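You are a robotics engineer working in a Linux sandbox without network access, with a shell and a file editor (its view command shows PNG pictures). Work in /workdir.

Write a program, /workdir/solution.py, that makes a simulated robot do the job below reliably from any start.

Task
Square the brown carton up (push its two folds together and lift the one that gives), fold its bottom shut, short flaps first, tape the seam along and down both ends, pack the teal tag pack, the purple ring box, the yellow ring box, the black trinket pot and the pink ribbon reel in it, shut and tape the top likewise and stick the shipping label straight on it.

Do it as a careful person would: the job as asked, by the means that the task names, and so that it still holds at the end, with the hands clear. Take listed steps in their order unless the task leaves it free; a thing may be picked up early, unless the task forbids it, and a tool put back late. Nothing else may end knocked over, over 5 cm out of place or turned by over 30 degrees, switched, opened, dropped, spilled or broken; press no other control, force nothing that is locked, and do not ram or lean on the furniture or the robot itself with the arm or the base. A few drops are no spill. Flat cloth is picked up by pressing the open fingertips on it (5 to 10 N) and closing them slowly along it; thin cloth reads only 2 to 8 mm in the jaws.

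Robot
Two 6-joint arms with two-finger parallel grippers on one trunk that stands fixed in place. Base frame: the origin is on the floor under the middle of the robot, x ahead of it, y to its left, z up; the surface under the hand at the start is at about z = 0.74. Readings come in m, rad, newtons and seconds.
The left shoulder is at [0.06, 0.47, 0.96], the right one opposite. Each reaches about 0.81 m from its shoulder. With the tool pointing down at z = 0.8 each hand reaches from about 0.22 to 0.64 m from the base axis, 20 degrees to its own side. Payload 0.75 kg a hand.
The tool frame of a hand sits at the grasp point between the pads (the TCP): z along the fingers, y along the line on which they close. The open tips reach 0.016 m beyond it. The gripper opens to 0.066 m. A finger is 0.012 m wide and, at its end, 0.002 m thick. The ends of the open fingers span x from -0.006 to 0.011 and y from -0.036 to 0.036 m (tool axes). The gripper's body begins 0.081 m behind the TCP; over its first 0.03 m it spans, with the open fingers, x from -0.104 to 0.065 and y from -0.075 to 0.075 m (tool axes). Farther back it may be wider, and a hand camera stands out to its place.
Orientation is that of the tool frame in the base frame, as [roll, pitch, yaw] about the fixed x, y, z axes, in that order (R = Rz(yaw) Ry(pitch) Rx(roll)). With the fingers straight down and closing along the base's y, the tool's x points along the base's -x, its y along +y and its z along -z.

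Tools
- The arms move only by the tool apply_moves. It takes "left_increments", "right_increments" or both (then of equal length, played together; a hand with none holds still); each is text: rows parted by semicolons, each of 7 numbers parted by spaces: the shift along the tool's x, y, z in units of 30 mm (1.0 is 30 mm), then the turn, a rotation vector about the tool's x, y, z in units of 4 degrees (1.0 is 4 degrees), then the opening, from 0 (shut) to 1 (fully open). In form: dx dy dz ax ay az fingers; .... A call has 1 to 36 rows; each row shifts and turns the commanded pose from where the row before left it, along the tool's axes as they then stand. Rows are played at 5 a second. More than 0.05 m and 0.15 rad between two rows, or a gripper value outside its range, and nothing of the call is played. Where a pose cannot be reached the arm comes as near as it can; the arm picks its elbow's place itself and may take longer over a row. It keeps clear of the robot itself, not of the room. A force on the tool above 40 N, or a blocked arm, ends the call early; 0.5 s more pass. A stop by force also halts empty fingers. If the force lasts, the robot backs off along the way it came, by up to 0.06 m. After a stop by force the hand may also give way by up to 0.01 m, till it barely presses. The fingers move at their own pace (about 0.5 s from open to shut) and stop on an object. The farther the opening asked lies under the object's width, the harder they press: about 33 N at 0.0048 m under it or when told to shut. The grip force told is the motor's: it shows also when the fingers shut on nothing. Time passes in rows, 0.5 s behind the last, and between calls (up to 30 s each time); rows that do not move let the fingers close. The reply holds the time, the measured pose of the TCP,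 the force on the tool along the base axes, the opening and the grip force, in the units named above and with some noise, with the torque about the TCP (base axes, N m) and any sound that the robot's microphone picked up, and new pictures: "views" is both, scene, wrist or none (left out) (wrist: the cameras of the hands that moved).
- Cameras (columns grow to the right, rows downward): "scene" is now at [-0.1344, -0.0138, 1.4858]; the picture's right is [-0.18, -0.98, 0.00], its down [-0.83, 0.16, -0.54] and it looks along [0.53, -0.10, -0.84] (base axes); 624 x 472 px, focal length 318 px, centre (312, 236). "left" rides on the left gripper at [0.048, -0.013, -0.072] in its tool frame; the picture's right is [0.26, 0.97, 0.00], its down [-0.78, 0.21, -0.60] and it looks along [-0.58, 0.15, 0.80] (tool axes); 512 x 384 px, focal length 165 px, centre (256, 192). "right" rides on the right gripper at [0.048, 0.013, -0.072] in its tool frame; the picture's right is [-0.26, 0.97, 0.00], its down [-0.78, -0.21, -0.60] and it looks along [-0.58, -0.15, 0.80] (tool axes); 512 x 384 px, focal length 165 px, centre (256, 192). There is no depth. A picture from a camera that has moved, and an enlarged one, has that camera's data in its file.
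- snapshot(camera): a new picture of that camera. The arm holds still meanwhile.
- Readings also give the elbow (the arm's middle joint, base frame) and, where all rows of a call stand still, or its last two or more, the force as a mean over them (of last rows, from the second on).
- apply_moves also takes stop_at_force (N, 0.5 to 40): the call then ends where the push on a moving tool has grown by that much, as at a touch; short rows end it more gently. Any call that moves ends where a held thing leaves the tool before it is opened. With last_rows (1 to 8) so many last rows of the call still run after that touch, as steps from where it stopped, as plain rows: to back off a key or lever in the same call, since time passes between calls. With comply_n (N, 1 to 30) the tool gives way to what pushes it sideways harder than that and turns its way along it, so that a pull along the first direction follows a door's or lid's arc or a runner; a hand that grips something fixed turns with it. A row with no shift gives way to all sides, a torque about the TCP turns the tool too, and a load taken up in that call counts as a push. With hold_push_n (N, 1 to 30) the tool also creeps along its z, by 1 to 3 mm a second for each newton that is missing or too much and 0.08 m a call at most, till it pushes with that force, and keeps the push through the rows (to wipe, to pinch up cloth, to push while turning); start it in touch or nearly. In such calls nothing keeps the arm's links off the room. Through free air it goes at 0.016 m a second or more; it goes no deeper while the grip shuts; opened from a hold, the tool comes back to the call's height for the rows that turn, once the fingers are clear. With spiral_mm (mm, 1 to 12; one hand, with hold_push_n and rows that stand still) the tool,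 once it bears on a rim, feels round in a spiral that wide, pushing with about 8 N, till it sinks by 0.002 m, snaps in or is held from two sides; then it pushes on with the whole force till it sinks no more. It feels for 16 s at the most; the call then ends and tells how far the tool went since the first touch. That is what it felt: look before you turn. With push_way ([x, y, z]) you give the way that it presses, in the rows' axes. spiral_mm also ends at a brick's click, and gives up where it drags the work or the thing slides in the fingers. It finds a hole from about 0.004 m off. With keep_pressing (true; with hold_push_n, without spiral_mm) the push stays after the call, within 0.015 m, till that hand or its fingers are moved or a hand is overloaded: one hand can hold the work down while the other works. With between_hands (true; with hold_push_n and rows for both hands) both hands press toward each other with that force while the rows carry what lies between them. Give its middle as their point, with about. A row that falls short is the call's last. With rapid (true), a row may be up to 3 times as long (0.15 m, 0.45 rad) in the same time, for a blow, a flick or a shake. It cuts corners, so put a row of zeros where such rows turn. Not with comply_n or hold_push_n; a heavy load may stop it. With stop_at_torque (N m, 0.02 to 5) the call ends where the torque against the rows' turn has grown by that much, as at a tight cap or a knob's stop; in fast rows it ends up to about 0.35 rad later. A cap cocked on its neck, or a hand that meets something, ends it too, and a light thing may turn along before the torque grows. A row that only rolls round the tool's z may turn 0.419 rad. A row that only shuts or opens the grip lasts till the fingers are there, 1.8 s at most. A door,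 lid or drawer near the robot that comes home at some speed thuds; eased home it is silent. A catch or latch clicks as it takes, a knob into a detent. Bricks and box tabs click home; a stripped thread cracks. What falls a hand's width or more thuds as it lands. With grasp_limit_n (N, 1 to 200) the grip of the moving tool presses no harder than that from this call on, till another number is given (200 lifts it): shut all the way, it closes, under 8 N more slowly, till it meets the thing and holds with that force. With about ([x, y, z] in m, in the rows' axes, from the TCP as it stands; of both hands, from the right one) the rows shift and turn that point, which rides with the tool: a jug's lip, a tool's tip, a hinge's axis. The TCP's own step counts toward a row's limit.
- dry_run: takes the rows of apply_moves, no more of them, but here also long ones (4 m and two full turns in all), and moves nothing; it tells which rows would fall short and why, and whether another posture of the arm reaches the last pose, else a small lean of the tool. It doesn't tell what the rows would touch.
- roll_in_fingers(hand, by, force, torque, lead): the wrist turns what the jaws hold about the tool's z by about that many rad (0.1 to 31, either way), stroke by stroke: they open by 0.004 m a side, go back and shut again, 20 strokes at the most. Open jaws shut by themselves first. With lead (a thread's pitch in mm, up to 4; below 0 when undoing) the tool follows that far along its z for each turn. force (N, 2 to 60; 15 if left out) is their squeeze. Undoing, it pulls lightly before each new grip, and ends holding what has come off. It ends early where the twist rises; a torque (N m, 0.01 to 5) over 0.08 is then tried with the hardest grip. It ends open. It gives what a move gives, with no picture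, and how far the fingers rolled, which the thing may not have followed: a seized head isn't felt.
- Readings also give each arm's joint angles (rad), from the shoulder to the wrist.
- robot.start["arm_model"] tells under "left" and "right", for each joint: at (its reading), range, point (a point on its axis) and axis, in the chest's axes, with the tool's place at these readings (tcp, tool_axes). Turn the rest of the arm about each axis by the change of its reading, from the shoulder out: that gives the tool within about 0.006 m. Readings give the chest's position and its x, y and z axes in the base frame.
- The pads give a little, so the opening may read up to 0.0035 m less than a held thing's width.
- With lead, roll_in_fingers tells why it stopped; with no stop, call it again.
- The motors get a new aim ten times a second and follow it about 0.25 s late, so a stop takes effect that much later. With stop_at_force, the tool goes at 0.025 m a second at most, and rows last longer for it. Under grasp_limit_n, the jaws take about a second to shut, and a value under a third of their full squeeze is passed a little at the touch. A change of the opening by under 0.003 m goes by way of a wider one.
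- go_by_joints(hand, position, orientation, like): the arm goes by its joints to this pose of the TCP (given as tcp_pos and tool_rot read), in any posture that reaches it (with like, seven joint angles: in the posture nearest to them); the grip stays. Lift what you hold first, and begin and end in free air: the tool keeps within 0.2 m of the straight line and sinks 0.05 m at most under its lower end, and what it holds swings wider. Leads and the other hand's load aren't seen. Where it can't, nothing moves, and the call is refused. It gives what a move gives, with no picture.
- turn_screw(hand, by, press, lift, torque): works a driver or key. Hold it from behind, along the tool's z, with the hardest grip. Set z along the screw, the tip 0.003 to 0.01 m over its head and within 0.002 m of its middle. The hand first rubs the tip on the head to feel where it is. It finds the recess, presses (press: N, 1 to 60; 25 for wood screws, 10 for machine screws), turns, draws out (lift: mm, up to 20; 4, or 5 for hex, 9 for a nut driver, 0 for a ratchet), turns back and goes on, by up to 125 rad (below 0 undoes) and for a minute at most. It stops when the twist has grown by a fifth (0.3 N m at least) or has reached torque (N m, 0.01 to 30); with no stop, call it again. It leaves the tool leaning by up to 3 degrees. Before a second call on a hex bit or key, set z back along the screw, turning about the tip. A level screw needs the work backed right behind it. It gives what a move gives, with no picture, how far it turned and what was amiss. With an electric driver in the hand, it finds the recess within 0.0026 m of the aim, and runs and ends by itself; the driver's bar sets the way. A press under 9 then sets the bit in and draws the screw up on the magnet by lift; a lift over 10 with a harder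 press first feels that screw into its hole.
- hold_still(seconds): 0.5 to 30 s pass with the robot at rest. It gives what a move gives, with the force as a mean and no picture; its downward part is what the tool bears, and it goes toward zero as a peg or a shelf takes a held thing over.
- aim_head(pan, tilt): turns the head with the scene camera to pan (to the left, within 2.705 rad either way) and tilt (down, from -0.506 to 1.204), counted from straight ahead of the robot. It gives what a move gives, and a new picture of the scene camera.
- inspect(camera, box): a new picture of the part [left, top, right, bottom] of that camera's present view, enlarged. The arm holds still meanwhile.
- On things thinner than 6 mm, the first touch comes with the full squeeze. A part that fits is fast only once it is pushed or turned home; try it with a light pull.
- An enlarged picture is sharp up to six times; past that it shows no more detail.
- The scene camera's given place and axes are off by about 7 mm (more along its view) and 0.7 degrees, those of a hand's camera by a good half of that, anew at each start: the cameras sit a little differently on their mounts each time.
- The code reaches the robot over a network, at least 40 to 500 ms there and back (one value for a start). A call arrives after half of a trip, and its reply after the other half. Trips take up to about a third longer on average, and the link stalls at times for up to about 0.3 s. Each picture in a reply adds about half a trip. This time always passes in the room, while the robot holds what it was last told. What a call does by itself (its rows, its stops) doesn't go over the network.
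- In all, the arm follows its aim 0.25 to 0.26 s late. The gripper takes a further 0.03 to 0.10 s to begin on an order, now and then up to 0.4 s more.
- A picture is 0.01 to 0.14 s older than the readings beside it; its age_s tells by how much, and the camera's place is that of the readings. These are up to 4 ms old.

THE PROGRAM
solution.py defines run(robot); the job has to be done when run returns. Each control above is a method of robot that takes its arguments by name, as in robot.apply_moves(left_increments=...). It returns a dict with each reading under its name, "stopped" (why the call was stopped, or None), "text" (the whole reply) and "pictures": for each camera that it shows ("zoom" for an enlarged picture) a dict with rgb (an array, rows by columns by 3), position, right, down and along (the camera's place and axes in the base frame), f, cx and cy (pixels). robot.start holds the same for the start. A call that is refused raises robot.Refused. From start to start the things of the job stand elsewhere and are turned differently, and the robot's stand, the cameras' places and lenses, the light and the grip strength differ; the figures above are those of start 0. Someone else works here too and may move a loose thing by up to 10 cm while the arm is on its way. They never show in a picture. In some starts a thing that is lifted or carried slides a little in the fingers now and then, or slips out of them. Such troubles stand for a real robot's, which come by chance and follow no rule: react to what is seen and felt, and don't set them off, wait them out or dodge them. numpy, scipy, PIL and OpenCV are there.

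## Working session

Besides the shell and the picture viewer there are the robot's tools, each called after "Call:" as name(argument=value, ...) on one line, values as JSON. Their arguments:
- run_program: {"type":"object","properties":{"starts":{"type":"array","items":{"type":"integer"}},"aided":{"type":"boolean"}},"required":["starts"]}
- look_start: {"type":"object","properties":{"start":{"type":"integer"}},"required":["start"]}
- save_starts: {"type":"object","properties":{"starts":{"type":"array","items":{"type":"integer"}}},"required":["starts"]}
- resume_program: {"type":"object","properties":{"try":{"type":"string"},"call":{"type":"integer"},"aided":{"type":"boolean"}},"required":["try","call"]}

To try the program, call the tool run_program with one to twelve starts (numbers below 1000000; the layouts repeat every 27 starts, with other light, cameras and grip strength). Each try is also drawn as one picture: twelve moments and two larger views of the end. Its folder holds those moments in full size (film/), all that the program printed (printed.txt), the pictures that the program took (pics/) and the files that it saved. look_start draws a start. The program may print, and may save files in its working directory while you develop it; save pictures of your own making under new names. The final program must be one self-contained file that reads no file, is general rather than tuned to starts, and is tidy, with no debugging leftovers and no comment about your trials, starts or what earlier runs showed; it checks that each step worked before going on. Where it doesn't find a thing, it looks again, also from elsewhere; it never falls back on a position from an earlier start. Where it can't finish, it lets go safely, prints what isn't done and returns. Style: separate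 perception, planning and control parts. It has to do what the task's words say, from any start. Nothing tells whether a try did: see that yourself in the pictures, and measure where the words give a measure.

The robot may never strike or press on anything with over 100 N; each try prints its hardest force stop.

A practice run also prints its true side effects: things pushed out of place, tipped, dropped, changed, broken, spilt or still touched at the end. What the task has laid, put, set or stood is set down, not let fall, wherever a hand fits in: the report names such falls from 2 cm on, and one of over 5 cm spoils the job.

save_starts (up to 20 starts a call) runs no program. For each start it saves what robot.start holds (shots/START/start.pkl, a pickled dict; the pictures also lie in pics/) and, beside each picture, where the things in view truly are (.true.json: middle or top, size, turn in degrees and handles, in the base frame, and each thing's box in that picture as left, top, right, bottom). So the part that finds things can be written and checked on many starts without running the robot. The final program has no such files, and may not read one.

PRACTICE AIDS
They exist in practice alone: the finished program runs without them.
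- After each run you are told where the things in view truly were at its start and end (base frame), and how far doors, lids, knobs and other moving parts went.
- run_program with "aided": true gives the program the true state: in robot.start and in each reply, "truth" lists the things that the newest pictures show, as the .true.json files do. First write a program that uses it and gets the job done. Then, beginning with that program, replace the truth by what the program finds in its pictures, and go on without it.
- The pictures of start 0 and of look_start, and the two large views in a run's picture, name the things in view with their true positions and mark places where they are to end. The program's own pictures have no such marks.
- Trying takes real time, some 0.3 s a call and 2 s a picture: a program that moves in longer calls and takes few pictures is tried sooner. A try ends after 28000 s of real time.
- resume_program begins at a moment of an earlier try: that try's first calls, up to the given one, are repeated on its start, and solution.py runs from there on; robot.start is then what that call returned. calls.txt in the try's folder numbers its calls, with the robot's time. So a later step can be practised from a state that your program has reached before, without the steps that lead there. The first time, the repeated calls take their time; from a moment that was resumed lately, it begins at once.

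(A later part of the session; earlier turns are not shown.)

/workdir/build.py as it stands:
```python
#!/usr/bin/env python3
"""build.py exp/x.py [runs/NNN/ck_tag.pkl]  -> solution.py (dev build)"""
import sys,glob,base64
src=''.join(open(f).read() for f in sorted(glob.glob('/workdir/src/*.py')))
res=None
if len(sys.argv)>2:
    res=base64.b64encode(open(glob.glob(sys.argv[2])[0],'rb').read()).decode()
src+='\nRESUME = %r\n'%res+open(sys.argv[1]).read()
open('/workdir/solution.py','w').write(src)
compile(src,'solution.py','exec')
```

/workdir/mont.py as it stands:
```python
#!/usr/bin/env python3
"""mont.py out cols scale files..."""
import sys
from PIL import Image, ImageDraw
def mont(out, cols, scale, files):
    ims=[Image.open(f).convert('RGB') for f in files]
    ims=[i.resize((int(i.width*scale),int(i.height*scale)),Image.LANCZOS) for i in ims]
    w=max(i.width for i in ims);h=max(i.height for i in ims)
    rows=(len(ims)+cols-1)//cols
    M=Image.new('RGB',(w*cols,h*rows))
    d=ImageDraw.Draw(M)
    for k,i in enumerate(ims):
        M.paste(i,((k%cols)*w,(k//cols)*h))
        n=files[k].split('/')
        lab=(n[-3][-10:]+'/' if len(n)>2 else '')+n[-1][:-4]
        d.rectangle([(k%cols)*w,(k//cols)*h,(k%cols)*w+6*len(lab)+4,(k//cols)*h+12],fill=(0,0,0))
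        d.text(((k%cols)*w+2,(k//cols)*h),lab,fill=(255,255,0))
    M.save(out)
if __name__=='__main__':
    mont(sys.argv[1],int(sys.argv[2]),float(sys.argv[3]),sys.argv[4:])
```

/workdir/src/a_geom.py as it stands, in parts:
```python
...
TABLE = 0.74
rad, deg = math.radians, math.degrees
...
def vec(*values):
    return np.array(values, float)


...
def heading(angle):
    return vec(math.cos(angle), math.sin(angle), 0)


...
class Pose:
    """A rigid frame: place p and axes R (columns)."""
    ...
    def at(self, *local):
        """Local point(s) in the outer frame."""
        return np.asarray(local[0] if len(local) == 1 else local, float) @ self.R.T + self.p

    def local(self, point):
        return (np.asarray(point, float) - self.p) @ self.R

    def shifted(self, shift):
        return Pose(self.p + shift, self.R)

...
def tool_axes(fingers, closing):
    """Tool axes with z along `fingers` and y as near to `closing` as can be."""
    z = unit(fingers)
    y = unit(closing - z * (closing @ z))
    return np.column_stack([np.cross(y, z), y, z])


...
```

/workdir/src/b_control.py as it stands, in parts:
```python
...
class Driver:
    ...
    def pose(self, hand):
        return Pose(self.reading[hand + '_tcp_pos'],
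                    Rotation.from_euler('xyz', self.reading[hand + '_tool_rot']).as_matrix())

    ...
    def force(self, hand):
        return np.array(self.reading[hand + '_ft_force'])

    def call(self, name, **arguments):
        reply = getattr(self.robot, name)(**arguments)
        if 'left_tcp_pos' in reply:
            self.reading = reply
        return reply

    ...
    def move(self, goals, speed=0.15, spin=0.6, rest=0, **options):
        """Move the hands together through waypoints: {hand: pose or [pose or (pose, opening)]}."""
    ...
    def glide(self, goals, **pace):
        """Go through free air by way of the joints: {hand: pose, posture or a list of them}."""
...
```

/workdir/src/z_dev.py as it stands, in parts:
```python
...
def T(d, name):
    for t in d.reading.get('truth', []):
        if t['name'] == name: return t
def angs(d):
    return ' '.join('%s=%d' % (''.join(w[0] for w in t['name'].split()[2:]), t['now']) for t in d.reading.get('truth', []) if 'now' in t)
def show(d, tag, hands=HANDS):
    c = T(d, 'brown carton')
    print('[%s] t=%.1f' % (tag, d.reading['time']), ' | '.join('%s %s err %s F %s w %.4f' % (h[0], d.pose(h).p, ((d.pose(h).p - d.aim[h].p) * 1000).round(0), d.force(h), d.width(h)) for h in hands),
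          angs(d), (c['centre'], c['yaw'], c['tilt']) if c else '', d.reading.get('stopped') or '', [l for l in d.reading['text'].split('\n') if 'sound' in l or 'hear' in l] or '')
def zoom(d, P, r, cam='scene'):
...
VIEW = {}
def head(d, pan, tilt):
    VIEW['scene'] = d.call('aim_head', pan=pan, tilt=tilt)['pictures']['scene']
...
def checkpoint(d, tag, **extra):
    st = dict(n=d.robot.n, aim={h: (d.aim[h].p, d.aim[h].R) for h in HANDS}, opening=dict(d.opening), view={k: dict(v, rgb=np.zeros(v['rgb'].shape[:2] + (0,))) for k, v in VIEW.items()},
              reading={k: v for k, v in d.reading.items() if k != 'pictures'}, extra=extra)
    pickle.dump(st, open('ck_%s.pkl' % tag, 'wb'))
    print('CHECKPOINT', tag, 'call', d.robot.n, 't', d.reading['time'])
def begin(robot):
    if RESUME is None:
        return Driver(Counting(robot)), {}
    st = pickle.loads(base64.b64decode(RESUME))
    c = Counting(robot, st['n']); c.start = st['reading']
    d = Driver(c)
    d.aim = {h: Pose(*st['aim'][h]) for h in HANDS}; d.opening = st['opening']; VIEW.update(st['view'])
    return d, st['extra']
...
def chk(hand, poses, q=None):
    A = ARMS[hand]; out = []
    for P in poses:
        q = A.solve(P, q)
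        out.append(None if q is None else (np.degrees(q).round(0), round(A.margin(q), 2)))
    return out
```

View /workdir/tmp/a.png

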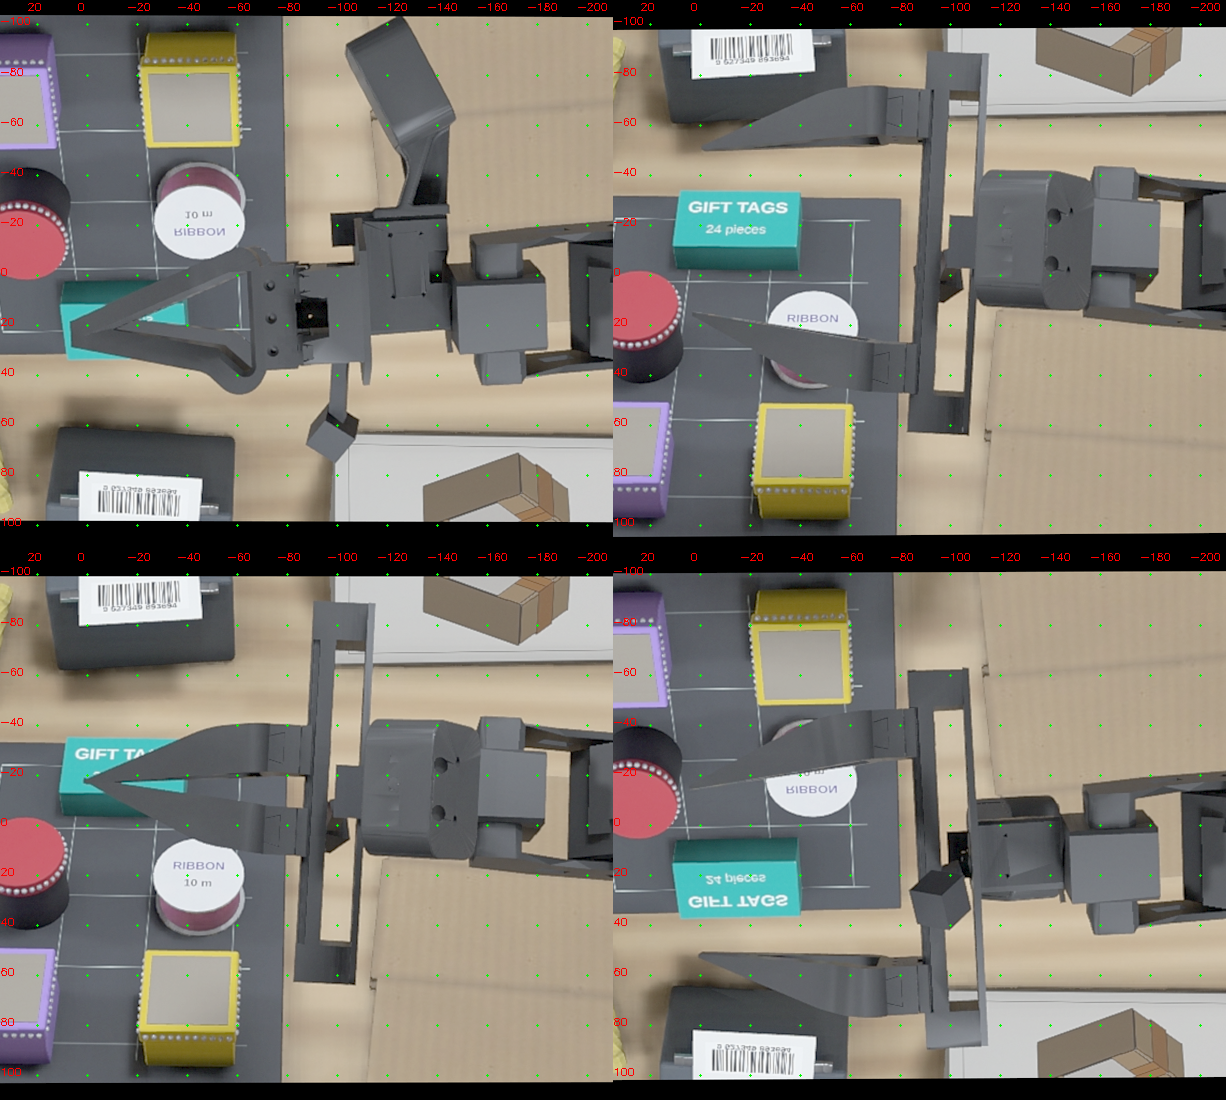

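```bash
cd /workdir
cat > exp/e6.py <<'EOF'
def carton(d):
    t=T(d,'brown carton'); u=heading(rad(t['yaw']))
    return Pose([*t['centre'][:2],TABLE],np.column_stack([u,np.cross(Z,u),Z]))
def tip(point,fingers,closing):
    R=tool_axes(fingers,closing); return Pose(point-R[:,2]*0.016,R)
def run(robot):
    d,st=begin(robot)
    head(d,-0.25,0.9)
    C=carton(d); u,v=C.R[:,0],C.R[:,1]
    def L(uu,h,tau): return tip(C.at(uu,0,h),u*math.sin(rad(tau))-Z*math.cos(rad(tau)),v)
    print(chk('left',[L(-0.13,0.05,22),L(-0.05,0,45)]))
    d.glide({'left':L(-0.135,0.06,22),'right':tip(C.at(0.35,0,0.08),-Z,Y)})
    d.move({'left':L(-0.135,0.02,22)})
    d.move({'left':L(-0.135,-0.02,22)},stop_at_force=5); show(d,'touch',['left'])
    h=C.local(d.pose('left').at(0,0,0.016))[2]; print('h',h)
    d.move({'left':[L(-0.10,h-0.002,22),L(-0.05,h-0.002,45)]},speed=0.05); show(d,'slid',['left'])
    C=carton(d); print(C); u,v=C.R[:,0],C.R[:,1]
    def Rr(p): return tip(p,-Z,v)
    print(chk('right',[Rr(C.at(0.28,0,0.03)),Rr(C.at(0.05,0,0.13))]))
    d.glide({'right':Rr(C.at(0.285,0,0.03))})
    d.move({'right':Rr(C.at(0.285,0,-0.02))},stop_at_force=4); show(d,'touch',['right'])
    h=C.local(d.pose('right').at(0,0,0.016))[2]; print('h',h)
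    d.move({'right':Rr(C.at(0.25,0,h))},speed=0.04); show(d,'push')
    zoom(d,C.at(0.07,0,0.05),0.2)
    checkpoint(d,'pushed',C=(C.p,C.R),h=h)
    def arc(th,r=0.14): return Rr(C.at(0.11+r*math.cos(rad(th)),0,h+r*math.sin(rad(th))))
    last=0
    for th in (10,20,45,90,110):
        d.move({'right':[arc(t) for t in np.arange(last+5,th+1,5)]},speed=0.06); show(d,'arc%d'%th); last=th
        if th>=45:
            zoom(d,C.at(0.07,0,0.05),0.2)
            d.move({'right':[arc(t) for t in np.arange(th-5,max(th-61,4),-5)]},speed=0.1,rest=5); show(d,'back',['right']); last=max(th-60,5)
    d.move({'right':d.aim['right'].shifted(u*0.05+Z*0.1),'left':d.aim['left'].shifted(-u*0.04+Z*0.1)}); show(d,'off')
    d.call('hold_still',seconds=5); show(d,'wait',[])
    zoom(d,C.at(0.07,0,0.05),0.2)
EOF
./build.py exp/e6.py
```

```text
(no output)
```

Call:
run_program(starts=[0], aided=true)

```text
start 0: the program ran to its end; ended at 56 s after 23 calls; force stops 0; side effects: none; picture: runs/011_start0/film.png
truly, at the start (base frame, m): brown carton middle [0.386, -0.152, 0.742], turned -96.0 degrees; teal tag pack middle [0.49, 0.112, 0.76], turned -90.0 degrees; brown carton inside top [0.346, -0.148, 0.818], turned -96.0 degrees; purple ring box middle [0.319, 0.162, 0.768], turned -90.0 degrees; yellow ring box middle [0.319, 0.062, 0.768], turned -90.0 degrees; black trinket pot middle [0.406, 0.162, 0.771], turned -90.0 degrees; pink ribbon reel middle [0.406, 0.062, 0.761], turned -90.0 degrees; shipping label middle [0.627, 0.111, 0.815], turned -84.0 degrees; black work board middle [0.404, 0.112, 0.744], turned -90.0 degrees; brown carton left wall middle [0.389, -0.117, 0.748], turned to 2.0 degrees (shut 90.0, open 0.0); brown carton back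 wall middle [0.37, -0.301, 0.751], turned to 178.0 degrees (shut 90.0, open 0.0); brown carton front bottom flap middle [0.302, -0.143, 0.742], turned to 0.0 degrees (shut 90.0, open 0.0); brown carton left bottom flap middle [0.31, -0.109, 0.748], turned to 0.0 degrees (shut 90.0, open 0.0); brown carton back bottom flap middle [0.286, -0.292, 0.751], turned to 0.0 degrees (shut 90.0, open 0.0); brown carton front top flap middle [0.469, -0.161, 0.742], turned to 0.0 degrees (shut 90.0, open 0.0); brown carton left top flap middle [0.469, -0.126, 0.748], turned to 0.0 degrees (shut 90.0, open 0.0)
truly, at the end (base frame, m): brown carton middle [0.393, -0.156, 0.742], turned -100.0 degrees; teal tag pack middle [0.49, 0.112, 0.76], turned -90.0 degrees; brown carton inside top [0.354, -0.149, 0.818], turned -100.0 degrees; purple ring box middle [0.319, 0.162, 0.768], turned -90.0 degrees; yellow ring box middle [0.319, 0.062, 0.768], turned -90.0 degrees; black trinket pot middle [0.406, 0.162, 0.771], turned -90.0 degrees; pink ribbon reel middle [0.406, 0.062, 0.761], turned -90.0 degrees; shipping label middle [0.627, 0.111, 0.815], turned -84.0 degrees; brown carton left wall middle [0.399, -0.121, 0.748], turned to 2.0 degrees (shut 90.0, open 0.0); brown carton left bottom flap middle [0.32, -0.107, 0.748], turned to 0.0 degrees (shut 90.0, open 0.0); brown carton left top flap middle [0.478, -0.135, 0.748], turned to 0.1 degrees (shut 90.0, open 0.0); brown carton front bottom flap middle [0.31, -0.141, 0.742], turned to 0.2 degrees (shut 90.0, open 0.0); brown carton front top flap middle [0.476, -0.17, 0.742], turned to 0.1 degrees (shut 90.0, open 0.0); black work board middle [0.404, 0.112, 0.744], turned -90.0 degrees; brown carton back wall middle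 [0.367, -0.303, 0.751], turned to 178.0 degrees (shut 90.0, open 0.0); brown carton back bottom flap middle [0.284, -0.289, 0.751], turned to 0.2 degrees (shut 90.0, open 0.0)
truly, parts that move: brown carton left wall turns from 90 (shut) to 0 (open) degrees: 2 at the start, 2 to 2 on the way, 2 at the end; brown carton back wall turns from 90 (shut) to 0 (open) degrees: 178 at the start, 178 to 178 on the way, 178 at the end; brown carton front bottom flap turns from 90 (shut) to 0 (open) degrees: 0 at the start, 0 to 0.2 on the way, 0.2 at the end; brown carton left bottom flap turns from 90 (shut) to 0 (open) degrees: 0 at the start, 0 to 0 on the way, 0 at the end; brown carton back bottom flap turns from 90 (shut) to 0 (open) degrees: 0 at the start, 0 to 0.2 on the way, 0.2 at the end; brown carton front top flap turns from 90 (shut) to 0 (open) degrees: 0 at the start, 0 to 0.1 on the way, 0.1 at the end; brown carton left top flap turns from 90 (shut) to 0 (open) degrees: 0 at the start, 0 to 0.1 on the way, 0.1 at the end; brown carton back top flap turns from 90 (shut) to 0 (open) degrees: 0 at the start, 0 to 0.2 on the way, 0.2 at the end
the commanded pose now lies on the row's line, as far along as the tool got 
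h 0.0008004952530370479
[push] t=17.4 l [ 0.4002 -0.0911  0.7597] err [ 8. -0. 10.] F [0.3 0.6 0.5] w 0.0661 | r [ 0.3432 -0.4444  0.7572] err [ -4. -13.   0.] F [ -2.6 -10.7   8.2] w 0.0659 lw=2 ltf=0 lbf=0 ftf=0 bw=178 fbf=0 btf=0 bbf=0 ([0.387, -0.177, 0.742], -100.0, 0)  
CHECKPOINT pushed call 9 t 17.4
[arc10] t=18.9 l [ 0.401  -0.0912  0.7609] err [ 9. -0. 11.] F [0.8 4.  4.2] w 0.0661 | r [ 0.3381 -0.437   0.7762] err [-9. -8. -5.] F [-1.5 -5.3 -3.1] w 0.0659 lw=2 ltf=0 lbf=0 ftf=0 rbf=0 bw=178 fbf=0 btf=0 ([0.387, -0.172, 0.748], -101.0, 3)  
[arc20] t=20.3 l [ 0.4013 -0.0909  0.7627] err [ 9.  0. 13.] F [-2.3  6.   6.5] w 0.0661 | r [ 0.3386 -0.4346  0.7986] err [-10. -11.  -6.] F [-2.6 -7.4 -2.4] w 0.0659 lw=2 ltf=0 lbf=0 ftf=0 rbf=0 bw=178 fbf=0 btf=0 ([0.387, -0.171, 0.754], -101.0, 7)  
[arc45] t=22.9 l [ 0.4087 -0.0876  0.7679] err [16.  3. 18.] F [-2.  10.9 10.7] w 0.0661 | r [ 0.3455 -0.4192  0.8488] err [ -7. -28.  -7.] F [ -3.6 -18.3   0. ] w 0.0659 lw=2 ltf=0 lbf=0 ftf=0 rbf=0 bw=178 fbf=0 btf=0 ([0.393, -0.163, 0.769], -101.0, 14)  
[back] t=26.2 r [ 0.3467 -0.4289  0.7719] err [-1.  2.  3.] F [0.8 1.3 2. ] w 0.0659 lw=2 lbf=0 ltf=0 fbf=0 ftf=0 rbf=0 bw=178 btf=0 ([0.393, -0.156, 0.742], -100.0, 0)  
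[arc90] t=33.6 l [ 0.3968 -0.0948  0.7653] err [ 4. -4. 15.] F [-1.2  1.4  1.3] w 0.0661 | r [ 0.3617 -0.2975  0.8943] err [-5. -5. -3.] F [-2.9 -2.  -0.8] w 0.0659 lw=2 lbf=0 ltf=0 fbf=0 ftf=0 bw=178 bbf=0 btf=0 ([0.393, -0.156, 0.742], -100.0, 0)  
[back] t=37.8 r [ 0.349  -0.4108  0.8297] err [-1.  2.  3.] F [1.3 0.1 1.3] w 0.0659 lw=2 lbf=0 ltf=0 fbf=0 ftf=0 bw=178 btf=0 bbf=0 ([0.393, -0.156, 0.742], -100.0, 0)  
[arc110] t=44.8 l [ 0.396  -0.0951  0.764 ] err [ 4. -4. 14.] F [-1.3  0.4  1.3] w 0.0661 | r [ 0.368  -0.2508  0.8857] err [-5. -5. -3.] F [-3.1 -3.3 -0.4] w 0.0659 lw=2 lbf=0 ltf=0 fbf=0 ftf=0 bw=178 bbf=0 btf=0 ([0.393, -0.156, 0.742], -100.0, 0)  
[back] t=48.9 r [ 0.3524 -0.3805  0.8639] err [-2.  2. -0.] F [1.  1.3 0.6] w 0.0659 lw=2 lbf=0 ltf=0 fbf=0 ftf=0 bw=178 bbf=0 btf=0 ([0.393, -0.156, 0.742], -100.0, 0)  
[off] t=50.3 l [ 0.3972 -0.0555  0.85  ] err [-1. -4. -0.] F [ 3.3 -4.1 -2.8] w 0.0661 | r [ 0.3413 -0.4303  0.9574] err [-6.  1. -7.] F [-0.3  0.2 -2. ] w 0.0659 lw=2 lbf=0 ltf=0 fbf=0 ftf=0 bw=178 bbf=0 ([0.393, -0.156, 0.742], -100.0, 0)  
[wait] t=55.9  lw=2 lbf=0 ltf=0 fbf=0 ftf=0 bw=178 bbf=0 ([0.393, -0.156, 0.742], -100.0, 0)
```

```bash
cd /workdir; R=runs/011_start0; head -n 6 $R/printed.txt | cut -c1-230;  ./mont.py tmp/a.png 2 0.9 $(ls $R/pics/0*zoom.png | head -n 2)
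```

```text
[(array([-50.,  49.,  65., -20.,  52.,  57.]), np.float64(0.37)), (array([-50.,  61.,  61., -56.,  37.,  86.]), np.float64(0.15))]
[touch] t=7.9 l [ 0.399  -0.0146  0.7557] err [0. 0. 0.] F [-1.4  1.6  3.6] w 0.0655 lw=2 ltf=0 lbf=0 ftf=0 fbf=0 bw=178 ([0.386, -0.152, 0.742], -96.0, 0) stopped in row 2 (left hand): the force on the tool changed by as much as 
h 0.000877260236098909
[slid] t=10.3 l [ 0.3946 -0.094   0.7597] err [ 2. -3. 10.] F [-0.3  2.2  4. ] w 0.0661 lw=2 ltf=0 lbf=0 ftf=0 fbf=0 bw=178 btf=0 ([0.382, -0.184, 0.742], -98.0, 0)  
Pose([ 0.382 -0.184  0.74 ], z=[0. 0. 1.], y=[ 0.99  -0.139  0.   ])
[(array([  2.,  13., 135.,   0.,  32., 100.]), np.float64(0.75)), (array([ 37.,  15., 105.,   0.,  60., 135.]), np.float64(0.7))]
```

View /workdir/tmp/a.png

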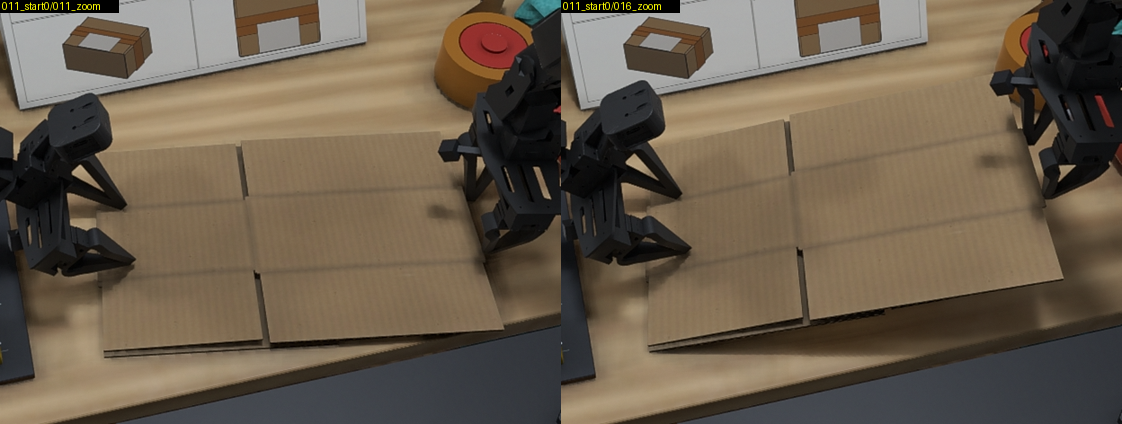

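```bash
cd /workdir; python3 - <<'EOF'
s=open('/workdir/exp/e6.py').read()
s=s.replace("""    d.move({'left':[L(-0.10,h-0.002,22),L(-0.05,h-0.002,45)]},speed=0.05); show(d,'slid',['left'])
""","""    d.move({'left':L(-0.135,h-0.012,22)}); show(d,'press',['left'])
    d.move({'left':[L(-0.08,h-0.012,22)]},speed=0.05); show(d,'slid',['left'])
    zoom(d,C.at(-0.1,0,0.0),0.07)
""")
s=s.replace("Rr(C.at(0.25,0,h))","Rr(C.at(0.245,0,h-0.002))").replace("(10,20,45,90,110)","(5,10,20,45,70)")
open('/workdir/exp/e6.py','w').write(s)
s=open('/workdir/src/z_dev.py').read()
s=s.replace("d.reading.get('stopped') or ''","(d.reading.get('stopped') or '')[:60]").replace("for t in d.reading.get('truth', []) if 'now' in t)","for t in d.reading.get('truth', []) if 'now' in t and (abs(t['now']) >= 1 or 'wall' in t['name']))")
open('/workdir/src/z_dev.py','w').write(s)
EOF
./build.py exp/e6.py
```

```text
(no output)
```

Call:
run_program(starts=[0], aided=true)

```text
start 0: the program ran to its end; ended at 44 s after 23 calls; force stops 0; side effects: none; picture: runs/012_start0/film.png
truly, at the start (base frame, m): brown carton middle [0.386, -0.152, 0.742], turned -96.0 degrees; teal tag pack middle [0.49, 0.112, 0.76], turned -90.0 degrees; brown carton inside top [0.346, -0.148, 0.818], turned -96.0 degrees; purple ring box middle [0.319, 0.162, 0.768], turned -90.0 degrees; yellow ring box middle [0.319, 0.062, 0.768], turned -90.0 degrees; black trinket pot middle [0.406, 0.162, 0.771], turned -90.0 degrees; pink ribbon reel middle [0.406, 0.062, 0.761], turned -90.0 degrees; shipping label middle [0.627, 0.111, 0.815], turned -84.0 degrees; black work board middle [0.404, 0.112, 0.744], turned -90.0 degrees; brown carton left wall middle [0.389, -0.117, 0.748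], turned to 2.0 degrees (shut 90.0, open 0.0); brown carton back wall middle [0.37, -0.301, 0.751], turned to 178.0 degrees (shut 90.0, open 0.0); brown carton front bottom flap middle [0.302, -0.143, 0.742], turned to 0.0 degrees (shut 90.0, open 0.0); brown carton left bottom flap middle [0.31, -0.109, 0.748], turned to 0.0 degrees (shut 90.0, open 0.0); brown carton back bottom flap middle [0.286, -0.292, 0.751], turned to 0.0 degrees (shut 90.0, open 0.0); brown carton front top flap middle [0.469, -0.161, 0.742], turned to 0.0 degrees (shut 90.0, open 0.0); brown carton left top flap middle [0.469, -0.126, 0.748], turned to 0.0 degrees (shut 90.0, open 0.0)
truly, at the end (base frame, m): brown carton middle [0.395, -0.157, 0.742], turned -98.0 degrees; teal tag pack middle [0.49, 0.112, 0.76], turned -90.0 degrees; brown carton inside top [0.355, -0.151, 0.818], turned -98.0 degrees; purple ring box middle [0.319, 0.162, 0.768], turned -90.0 degrees; yellow ring box middle [0.319, 0.062, 0.768], turned -90.0 degrees; black trinket pot middle [0.406, 0.162, 0.771], turned -90.0 degrees; pink ribbon reel middle [0.406, 0.062, 0.761], turned -90.0 degrees; shipping label middle [0.627, 0.111, 0.815], turned -84.0 degrees; brown carton left wall middle [0.4, -0.122, 0.748], turned to 2.0 degrees (shut 90.0, open 0.0); black work board middle [0.404, 0.112, 0.744], turned -90.0 degrees; brown carton left top flap middle [0.479, -0.134, 0.749], turned to -0.4 degrees (shut 90.0, open 0.0); brown carton left bottom flap middle [0.32, -0.111, 0.748], turned to 0.1 degrees (shut 90.0, open 0.0); brown carton front top flap middle [0.478, -0.169, 0.742], turned to 0.7 degrees (shut 90.0, open 0.0); brown carton right bottom flap middle [0.289, -0.329, 0.744], turned to -0.0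 degrees (shut 90.0, open 0.0); brown carton front bottom flap middle [0.312, -0.145, 0.742], turned to 0.1 degrees (shut 90.0, open 0.0); brown carton back wall middle [0.373, -0.305, 0.751], turned to 178.0 degrees (shut 90.0, open 0.0)
truly, parts that move: brown carton left wall turns from 90 (shut) to 0 (open) degrees: 2 at the start, 2 to 2.1 on the way, 2 at the end; brown carton back wall turns from 90 (shut) to 0 (open) degrees: 178 at the start, 177.9 to 178 on the way, 178 at the end; brown carton front bottom flap turns from 90 (shut) to 0 (open) degrees: 0 at the start, 0 to 0.1 on the way, 0.1 at the end; brown carton left bottom flap turns from 90 (shut) to 0 (open) degrees: 0 at the start, 0 to 0.1 on the way, 0.1 at the end; brown carton back bottom flap turns from 90 (shut) to 0 (open) degrees: 0 at the start, 0 to 0 on the way, 0 at the end; brown carton front top flap turns from 90 (shut) to 0 (open) degrees: 0 at the start, 0 to 0.8 on the way, 0.7 at the end; brown carton left top flap turns from 90 (shut) to 0 (open) degrees: 0 at the start, -0.4 to 0 on the way, -0.4 at the end; brown carton back top flap turns from 90 (shut) to 0 (open) degrees: 0 at the start, 0 to 0 on the way, 0 at the end
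0656 lw=2 bw=178 ([0.386, -0.152, 0.742], -96.0, 0)  
[slid] t=10.6 l [ 0.4179 -0.0539  0.7554] err [23. 13. 12.] F [-3.6 12.2  7.6] w 0.0658 lw=2 bw=178 ([0.384, -0.169, 0.742], -96.0, 0)  
Pose([ 0.384 -0.17   0.74 ], z=[0. 0. 1.], y=[ 0.995 -0.105  0.   ])
[(array([  4.,  14., 133.,   0.,  33., 100.]), np.float64(0.79)), (array([ 38.,  17., 102.,   0.,  61., 134.]), np.float64(0.71))]
[touch] t=16.2 r [ 0.3583 -0.4492  0.7568] err [0. 0. 0.] F [-0.9  1.6  4.9] w 0.0659 lw=2 bw=178 ([0.384, -0.171, 0.742], -95.0, 0) stopped in row 2 (right hand): the force on the tool changed 
h 0.0008016712214379274
[push] t=17.8 l [ 0.4203 -0.0522  0.7549] err [25. 14. 11.] F [-1.6  5.7 -0.1] w 0.0655 | r [ 0.3587 -0.4376  0.7569] err [  0. -24.   2.] F [ -6.2 -16.5  13.3] w 0.0658 lw=2 bw=178 ([0.388, -0.166, 0.743], -96.0, 0)  
CHECKPOINT pushed call 11 t 17.8
[arc5] t=18.9 l [ 0.4246 -0.0487  0.7554] err [30. 18. 12.] F [-0.9  6.9  3.3] w 0.0657 | r [ 0.3549 -0.4315  0.7634] err [ -3. -13.  -6.] F [ 1.  -8.  -3.5] w 0.0659 lw=2 bw=178 ([0.389, -0.163, 0.745], -98.0, 1)  
[arc10] t=19.9 l [ 0.4274 -0.0467  0.7549] err [32. 20. 11.] F [-0.2  7.2  2. ] w 0.0657 | r [ 0.3534 -0.4283  0.7752] err [ -5. -12.  -6.] F [-1.5 -6.9 -3.2] w 0.0659 lw=2 bw=178 ([0.391, -0.161, 0.748], -98.0, 3)  
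[arc20] t=21.3 l [ 0.4281 -0.0462  0.7552] err [33. 20. 11.] F [-0.7  6.7  1.6] w 0.0656 | r [ 0.3521 -0.4254  0.7977] err [ -7. -15.  -7.] F [-2.6 -9.5 -1.6] w 0.0659 lw=2 bw=178 ([0.391, -0.16, 0.755], -99.0, 6)  
[arc45] t=23.9 l [ 0.4339 -0.0408  0.7547] err [39. 26. 11.] F [-0.4  9.5  4.9] w 0.0654 | r [ 0.3588 -0.4099  0.848 ] err [ -3. -32.  -8.] F [ -4.1 -18.8   2.3] w 0.0659 lw=2 bw=177 ([0.396, -0.152, 0.77], -99.0, 14)  
[back] t=27.2 r [ 0.3596 -0.4227  0.7711] err [ 2. -5.  2.] F [-0.5 -4.4  1.5] w 0.0659 lw=2 bw=177 ([0.398, -0.156, 0.747], -98.0, 2)  
[arc70] t=33.0 l [ 0.4491 -0.0263  0.7547] err [54. 40. 11.] F [-1.2 18.8  8. ] w 0.0660 | r [ 0.3713 -0.3838  0.8833] err [  4. -57.  -5.] F [ -8.8 -32.3   8.6] w 0.0659 lw=2 bw=177 ([0.41, -0.135, 0.78], -100.0, 20)  
[back] t=37.2 r [ 0.3606 -0.4214  0.783 ] err [ 3. -5.  2.] F [ 0.1 -3.8  1. ] w 0.0659 lw=2 bw=177 ([0.399, -0.155, 0.75], -99.0, 4)  
[off] t=38.5 l [ 0.4158 -0.0172  0.8459] err [17.  9.  2.] F [ 4.6 -6.1 -1.4] w 0.0660 | r [ 0.3478 -0.4654  0.8753] err [-5.  1. -6.] F [-0.7  0.4 -2. ] w 0.0659 lw=2 bw=178 ([0.395, -0.157, 0.742], -98.0, 0)  
[wait] t=44.1  lw=2 bw=178 ([0.395, -0.157, 0.742], -98.0, 0)
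```

```bash
cd /workdir; R=runs/012_start0; head -n 3 $R/printed.txt | cut -c1-170;  ./mont.py tmp/a.png 2 0.9 $(ls $R/pics/0*zoom.png | head -n 4)
```

```text
[(array([-50.,  49.,  65., -20.,  52.,  57.]), np.float64(0.37)), (array([-50.,  61.,  61., -56.,  37.,  86.]), np.float64(0.15))]
[touch] t=8.0 l [ 0.3995 -0.0148  0.7557] err [0. 0. 0.] F [-1.2  1.4  3.5] w 0.0654 lw=2 bw=178 ([0.386, -0.152, 0.742], -96.0, 0) stopped in row 2 (left hand): the forc
h 0.000877260236098909
```

View /workdir/tmp/a.png

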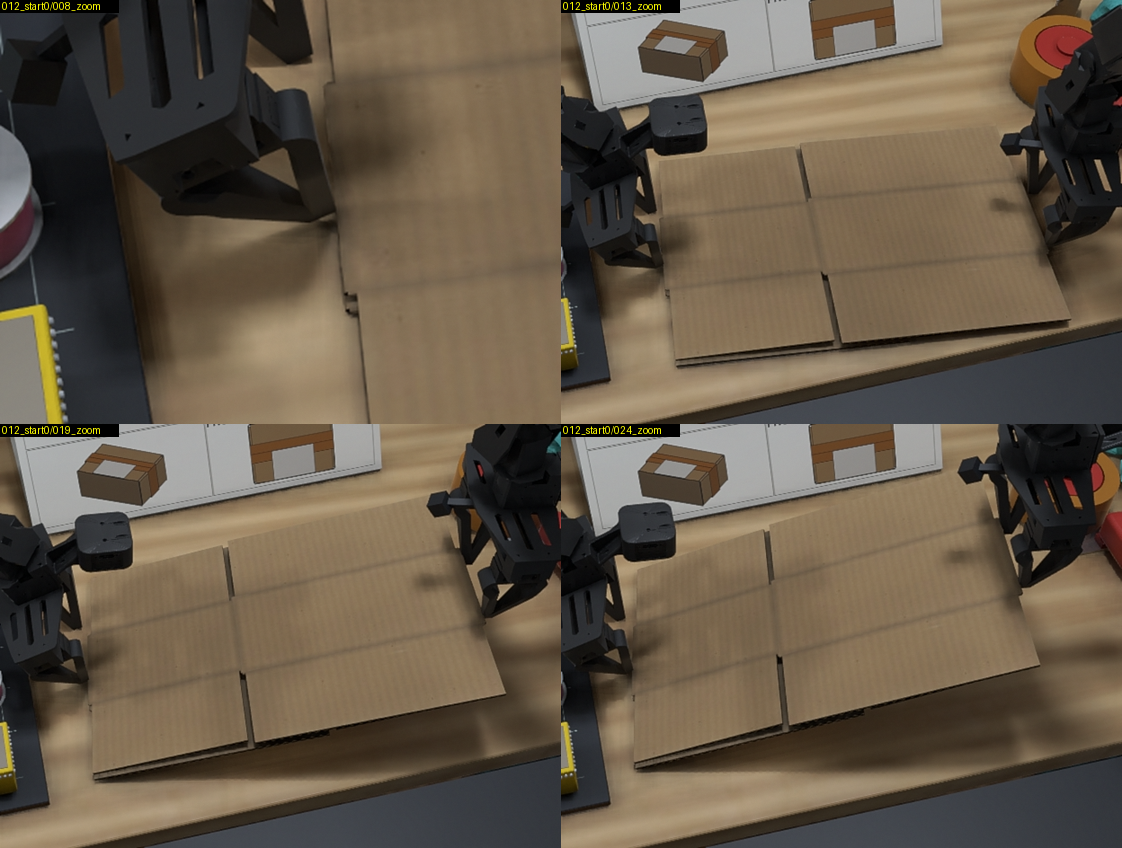

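```bash
cd /workdir
cat >> src/z_dev.py <<'EOF'
def carton(d):
    t=T(d,'brown carton'); u=heading(rad(t['yaw']))
    return Pose([*t['centre'][:2],TABLE],np.column_stack([u,np.cross(Z,u),Z]))
def tip(point,fingers,closing,x=0.0025,y=0):
    R=tool_axes(fingers,closing); return Pose(point-R@vec(x,y,0.016),R)
def wz(d,hand,P,r):
    VIEW.pop(hand,None); return zoom(d,P,r,hand)
EOF
cat > exp/e7.py <<'EOF'
def run(robot):
    d,st=begin(robot)
    head(d,-0.25,0.9)
    C=carton(d); u,v=C.R[:,0],C.R[:,1]
    Lp=tip(C.at(-0.125,-0.03,0.03),u*0.4-Z,v)
    Rp=tip(C.at(0.30,0.0,0.02),-u*0.5-Z,-v)
    print(chk('right',[Rp]))
    d.glide({'left':Lp.shifted(Z*0.05),'right':Rp.shifted(Z*0.05)})
    d.move({'left':Lp,'right':Rp})
    wz(d,'left',C.at(-0.11,-0.045,0.004),0.02)
    wz(d,'right',C.at(0.26,-0.045,0.004),0.02)
    Rp=tip(C.at(0.26,-0.10,0.035),v*0.0-Z,u)
    d.move({'right':d.aim['right'].shifted(Z*0.05)})
    d.glide({'right':Rp.shifted(Z*0.03)}); d.move({'right':Rp})
    wz(d,'right',C.at(0.255,-0.12,0.004),0.02)
    zoom(d,C.at(-0.09,-0.09,0.004),0.06)
    zoom(d,C.at(0.08,-0.10,0.004),0.06)
EOF
./build.py exp/e7.py
```

```text
(no output)
```

Call:
run_program(starts=[0], aided=true)

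```text
start 0: the program ran to its end; ended at 12 s after 14 calls; force stops 0; side effects: none; picture: runs/013_start0/film.png
truly, at the start (base frame, m): brown carton middle [0.386, -0.152, 0.742], turned -96.0 degrees; teal tag pack middle [0.49, 0.112, 0.76], turned -90.0 degrees; brown carton inside top [0.346, -0.148, 0.818], turned -96.0 degrees; purple ring box middle [0.319, 0.162, 0.768], turned -90.0 degrees; yellow ring box middle [0.319, 0.062, 0.768], turned -90.0 degrees; black trinket pot middle [0.406, 0.162, 0.771], turned -90.0 degrees; pink ribbon reel middle [0.406, 0.062, 0.761], turned -90.0 degrees; shipping label middle [0.627, 0.111, 0.815], turned -84.0 degrees; black work board middle [0.404, 0.112, 0.744], turned -90.0 degrees; brown carton left wall middle [0.389, -0.117, 0.748], turned to 2.0 degrees (shut 90.0, open 0.0); brown carton back wall middle [0.37, -0.301, 0.751], turned to 178.0 degrees (shut 90.0, open 0.0); brown carton front bottom flap middle [0.302, -0.143, 0.742], turned to 0.0 degrees (shut 90.0, open 0.0); brown carton left bottom flap middle [0.31, -0.109, 0.748], turned to 0.0 degrees (shut 90.0, open 0.0); brown carton back bottom flap middle [0.286, -0.292, 0.751], turned to 0.0 degrees (shut 90.0, open 0.0); brown carton front top flap middle [0.469, -0.161, 0.742], turned to 0.0 degrees (shut 90.0, open 0.0); brown carton left top flap middle [0.469, -0.126, 0.748], turned to 0.0 degrees (shut 90.0, open 0.0)
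truly, at the end (base frame, m): brown carton middle [0.386, -0.152, 0.742], turned -96.0 degrees; teal tag pack middle [0.49, 0.112, 0.76], turned -90.0 degrees; brown carton inside top [0.346, -0.148, 0.818], turned -96.0 degrees; purple ring box middle [0.319, 0.162, 0.768], turned -90.0 degrees; yellow ring box middle [0.319, 0.062, 0.768], turned -90.0 degrees; black trinket pot middle [0.406, 0.162, 0.771], turned -90.0 degrees; pink ribbon reel middle [0.406, 0.062, 0.761], turned -90.0 degrees; shipping label middle [0.627, 0.111, 0.815], turned -84.0 degrees; brown carton right bottom flap middle [0.287, -0.328, 0.744], turned to -0.0 degrees (shut 90.0, open 0.0); brown carton left wall middle [0.389, -0.117, 0.748], turned to 2.0 degrees (shut 90.0, open 0.0); brown carton back bottom flap middle [0.286, -0.292, 0.751], turned to 0.0 degrees (shut 90.0, open 0.0); brown carton left bottom flap middle [0.31, -0.109, 0.748], turned to 0.0 degrees (shut 90.0, open 0.0); brown carton right wall middle [0.366, -0.336, 0.744], turned to 2.0 degrees (shut 90.0, open 0.0); black work board middle [0.404, 0.112, 0.744], turned -90.0 degrees; brown carton left top flap middle [0.469, -0.126, 0.748], turned to 0.0 degrees (shut 90.0, open 0.0); brown carton back wall middle [0.37, -0.301, 0.751], turned to 178.0 degrees (shut 90.0, open 0.0)
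truly, parts that move: brown carton left wall turns from 90 (shut) to 0 (open) degrees: 2 at the start, 2 to 2 on the way, 2 at the end; brown carton back wall turns from 90 (shut) to 0 (open) degrees: 178 at the start, 178 to 178 on the way, 178 at the end; brown carton front bottom flap turns from 90 (shut) to 0 (open) degrees: 0 at the start, 0 to 0 on the way, 0 at the end; brown carton left bottom flap turns from 90 (shut) to 0 (open) degrees: 0 at the start, 0 to 0 on the way, 0 at the end; brown carton back bottom flap turns from 90 (shut) to 0 (open) degrees: 0 at the start, 0 to 0 on the way, 0 at the end; brown carton front top flap turns from 90 (shut) to 0 (open) degrees: 0 at the start, 0 to 0 on the way, 0 at the end; brown carton left top flap turns from 90 (shut) to 0 (open) degrees: 0 at the start, 0 to 0 on the way, 0 at the end; brown carton back top flap turns from 90 (shut) to 0 (open) degrees: 0 at the start, 0 to 0 on the way, 0 at the end
[(array([ -15.,   20.,  133.,   44.,   40., -136.]), np.float64(0.68))]
```

```bash
cd /workdir; R=runs/013_start0; ./mont.py tmp/a.png 3 0.8 $(ls $R/pics/0*zoom.png)
```

```text
(no output)
```

View /workdir/tmp/a.png

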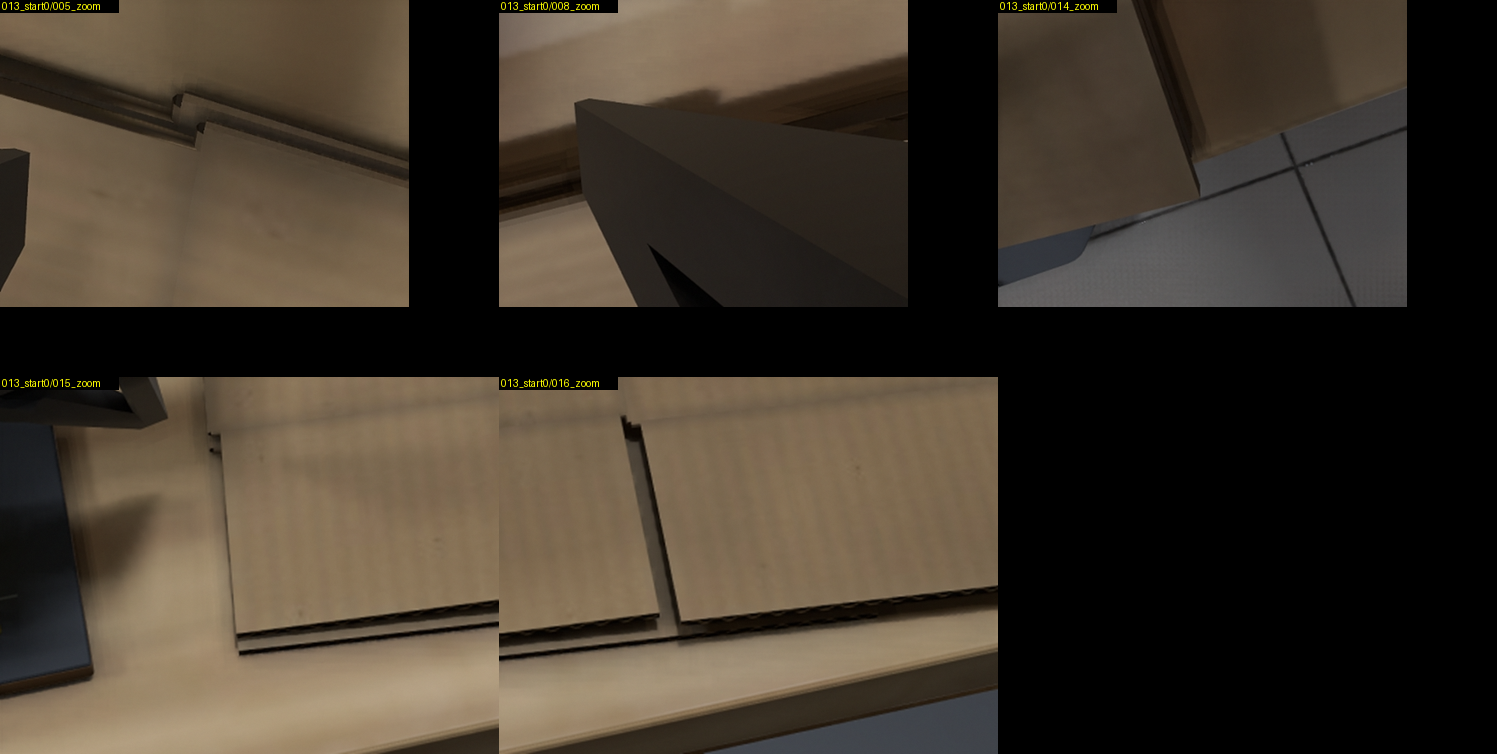

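```bash
cd /workdir; cat > exp/e8.py <<'EOF'
def wa(d):
    return [t['now'] for t in d.reading['truth'] if t['name'].endswith('left wall')]
def run(robot):
    d,st=begin(robot)
    head(d,-0.25,0.9)
    C=carton(d); u,v=C.R[:,0],C.R[:,1]
    def L(uu,h,tau,vv=0): return tip(C.at(uu,vv,h),u*math.sin(rad(tau))-Z*math.cos(rad(tau)),v)
    # drag the carton right first
    d.glide({'left':L(-0.09,0.06,25),'right':tip(C.at(0.38,0,0.15),-Z,Y)})
    d.move({'left':[L(-0.09,0.0,25),L(-0.02,0.0,25,0.01),L(-0.02,0.05,25)]},speed=0.08); show(d,'drag',['left'])
    for tl,tr,hr in ((40,20,0.001),(40,40,0.001),(40,40,0.006),(40,40,0.010),(25,20,0.001)):
        C=carton(d); u,v=C.R[:,0],C.R[:,1]
        def Rr(uu,h): return tip(C.at(uu,0,h),-u*math.sin(rad(tr))-Z*math.cos(rad(tr)),v)
        d.glide({'left':L(-0.135,0.03,tl,-0.008),'right':Rr(0.28,0.03)})
        d.move({'left':L(-0.135,0.0,tl,-0.008),'right':Rr(0.28,0.0)},speed=0.05)
        d.move({'right':Rr(0.28,-0.02)},stop_at_force=4); h=C.local(d.pose('right').at(0.0025,0,0.016))[2]
        d.move({'left':L(-0.13,-0.012,tl,-0.008),'right':Rr(0.275,h+hr+0.003)},speed=0.05)
        print('CASE',tl,tr,hr,'h',h)
        for k,(dl,dr,up) in enumerate(((-0.112,0.255,0),(-0.10,0.24,0),(-0.085,0.225,0),(-0.085,0.22,0.02))):
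            d.move({'left':L(dl,-0.012,tl,-0.008),'right':Rr(dr,h+hr+0.003+up)},speed=0.04,rest=2)
            print('  ',wa(d),d.force('left'),d.force('right'),C.local(d.pose('right').at(0.0025,0,0.016)),T(d,'brown carton')['tilt'])
            if k==2: zoom(d,C.at(0.07,0,0.02),0.17)
        if wa(d)[0]>5: break
        d.move({'left':[L(-0.13,0.0,tl),L(-0.135,0.04,tl)],'right':[Rr(0.265,0.01),Rr(0.285,0.04)]},speed=0.08)
EOF
./build.py exp/e8.py
```

```text
(no output)
```

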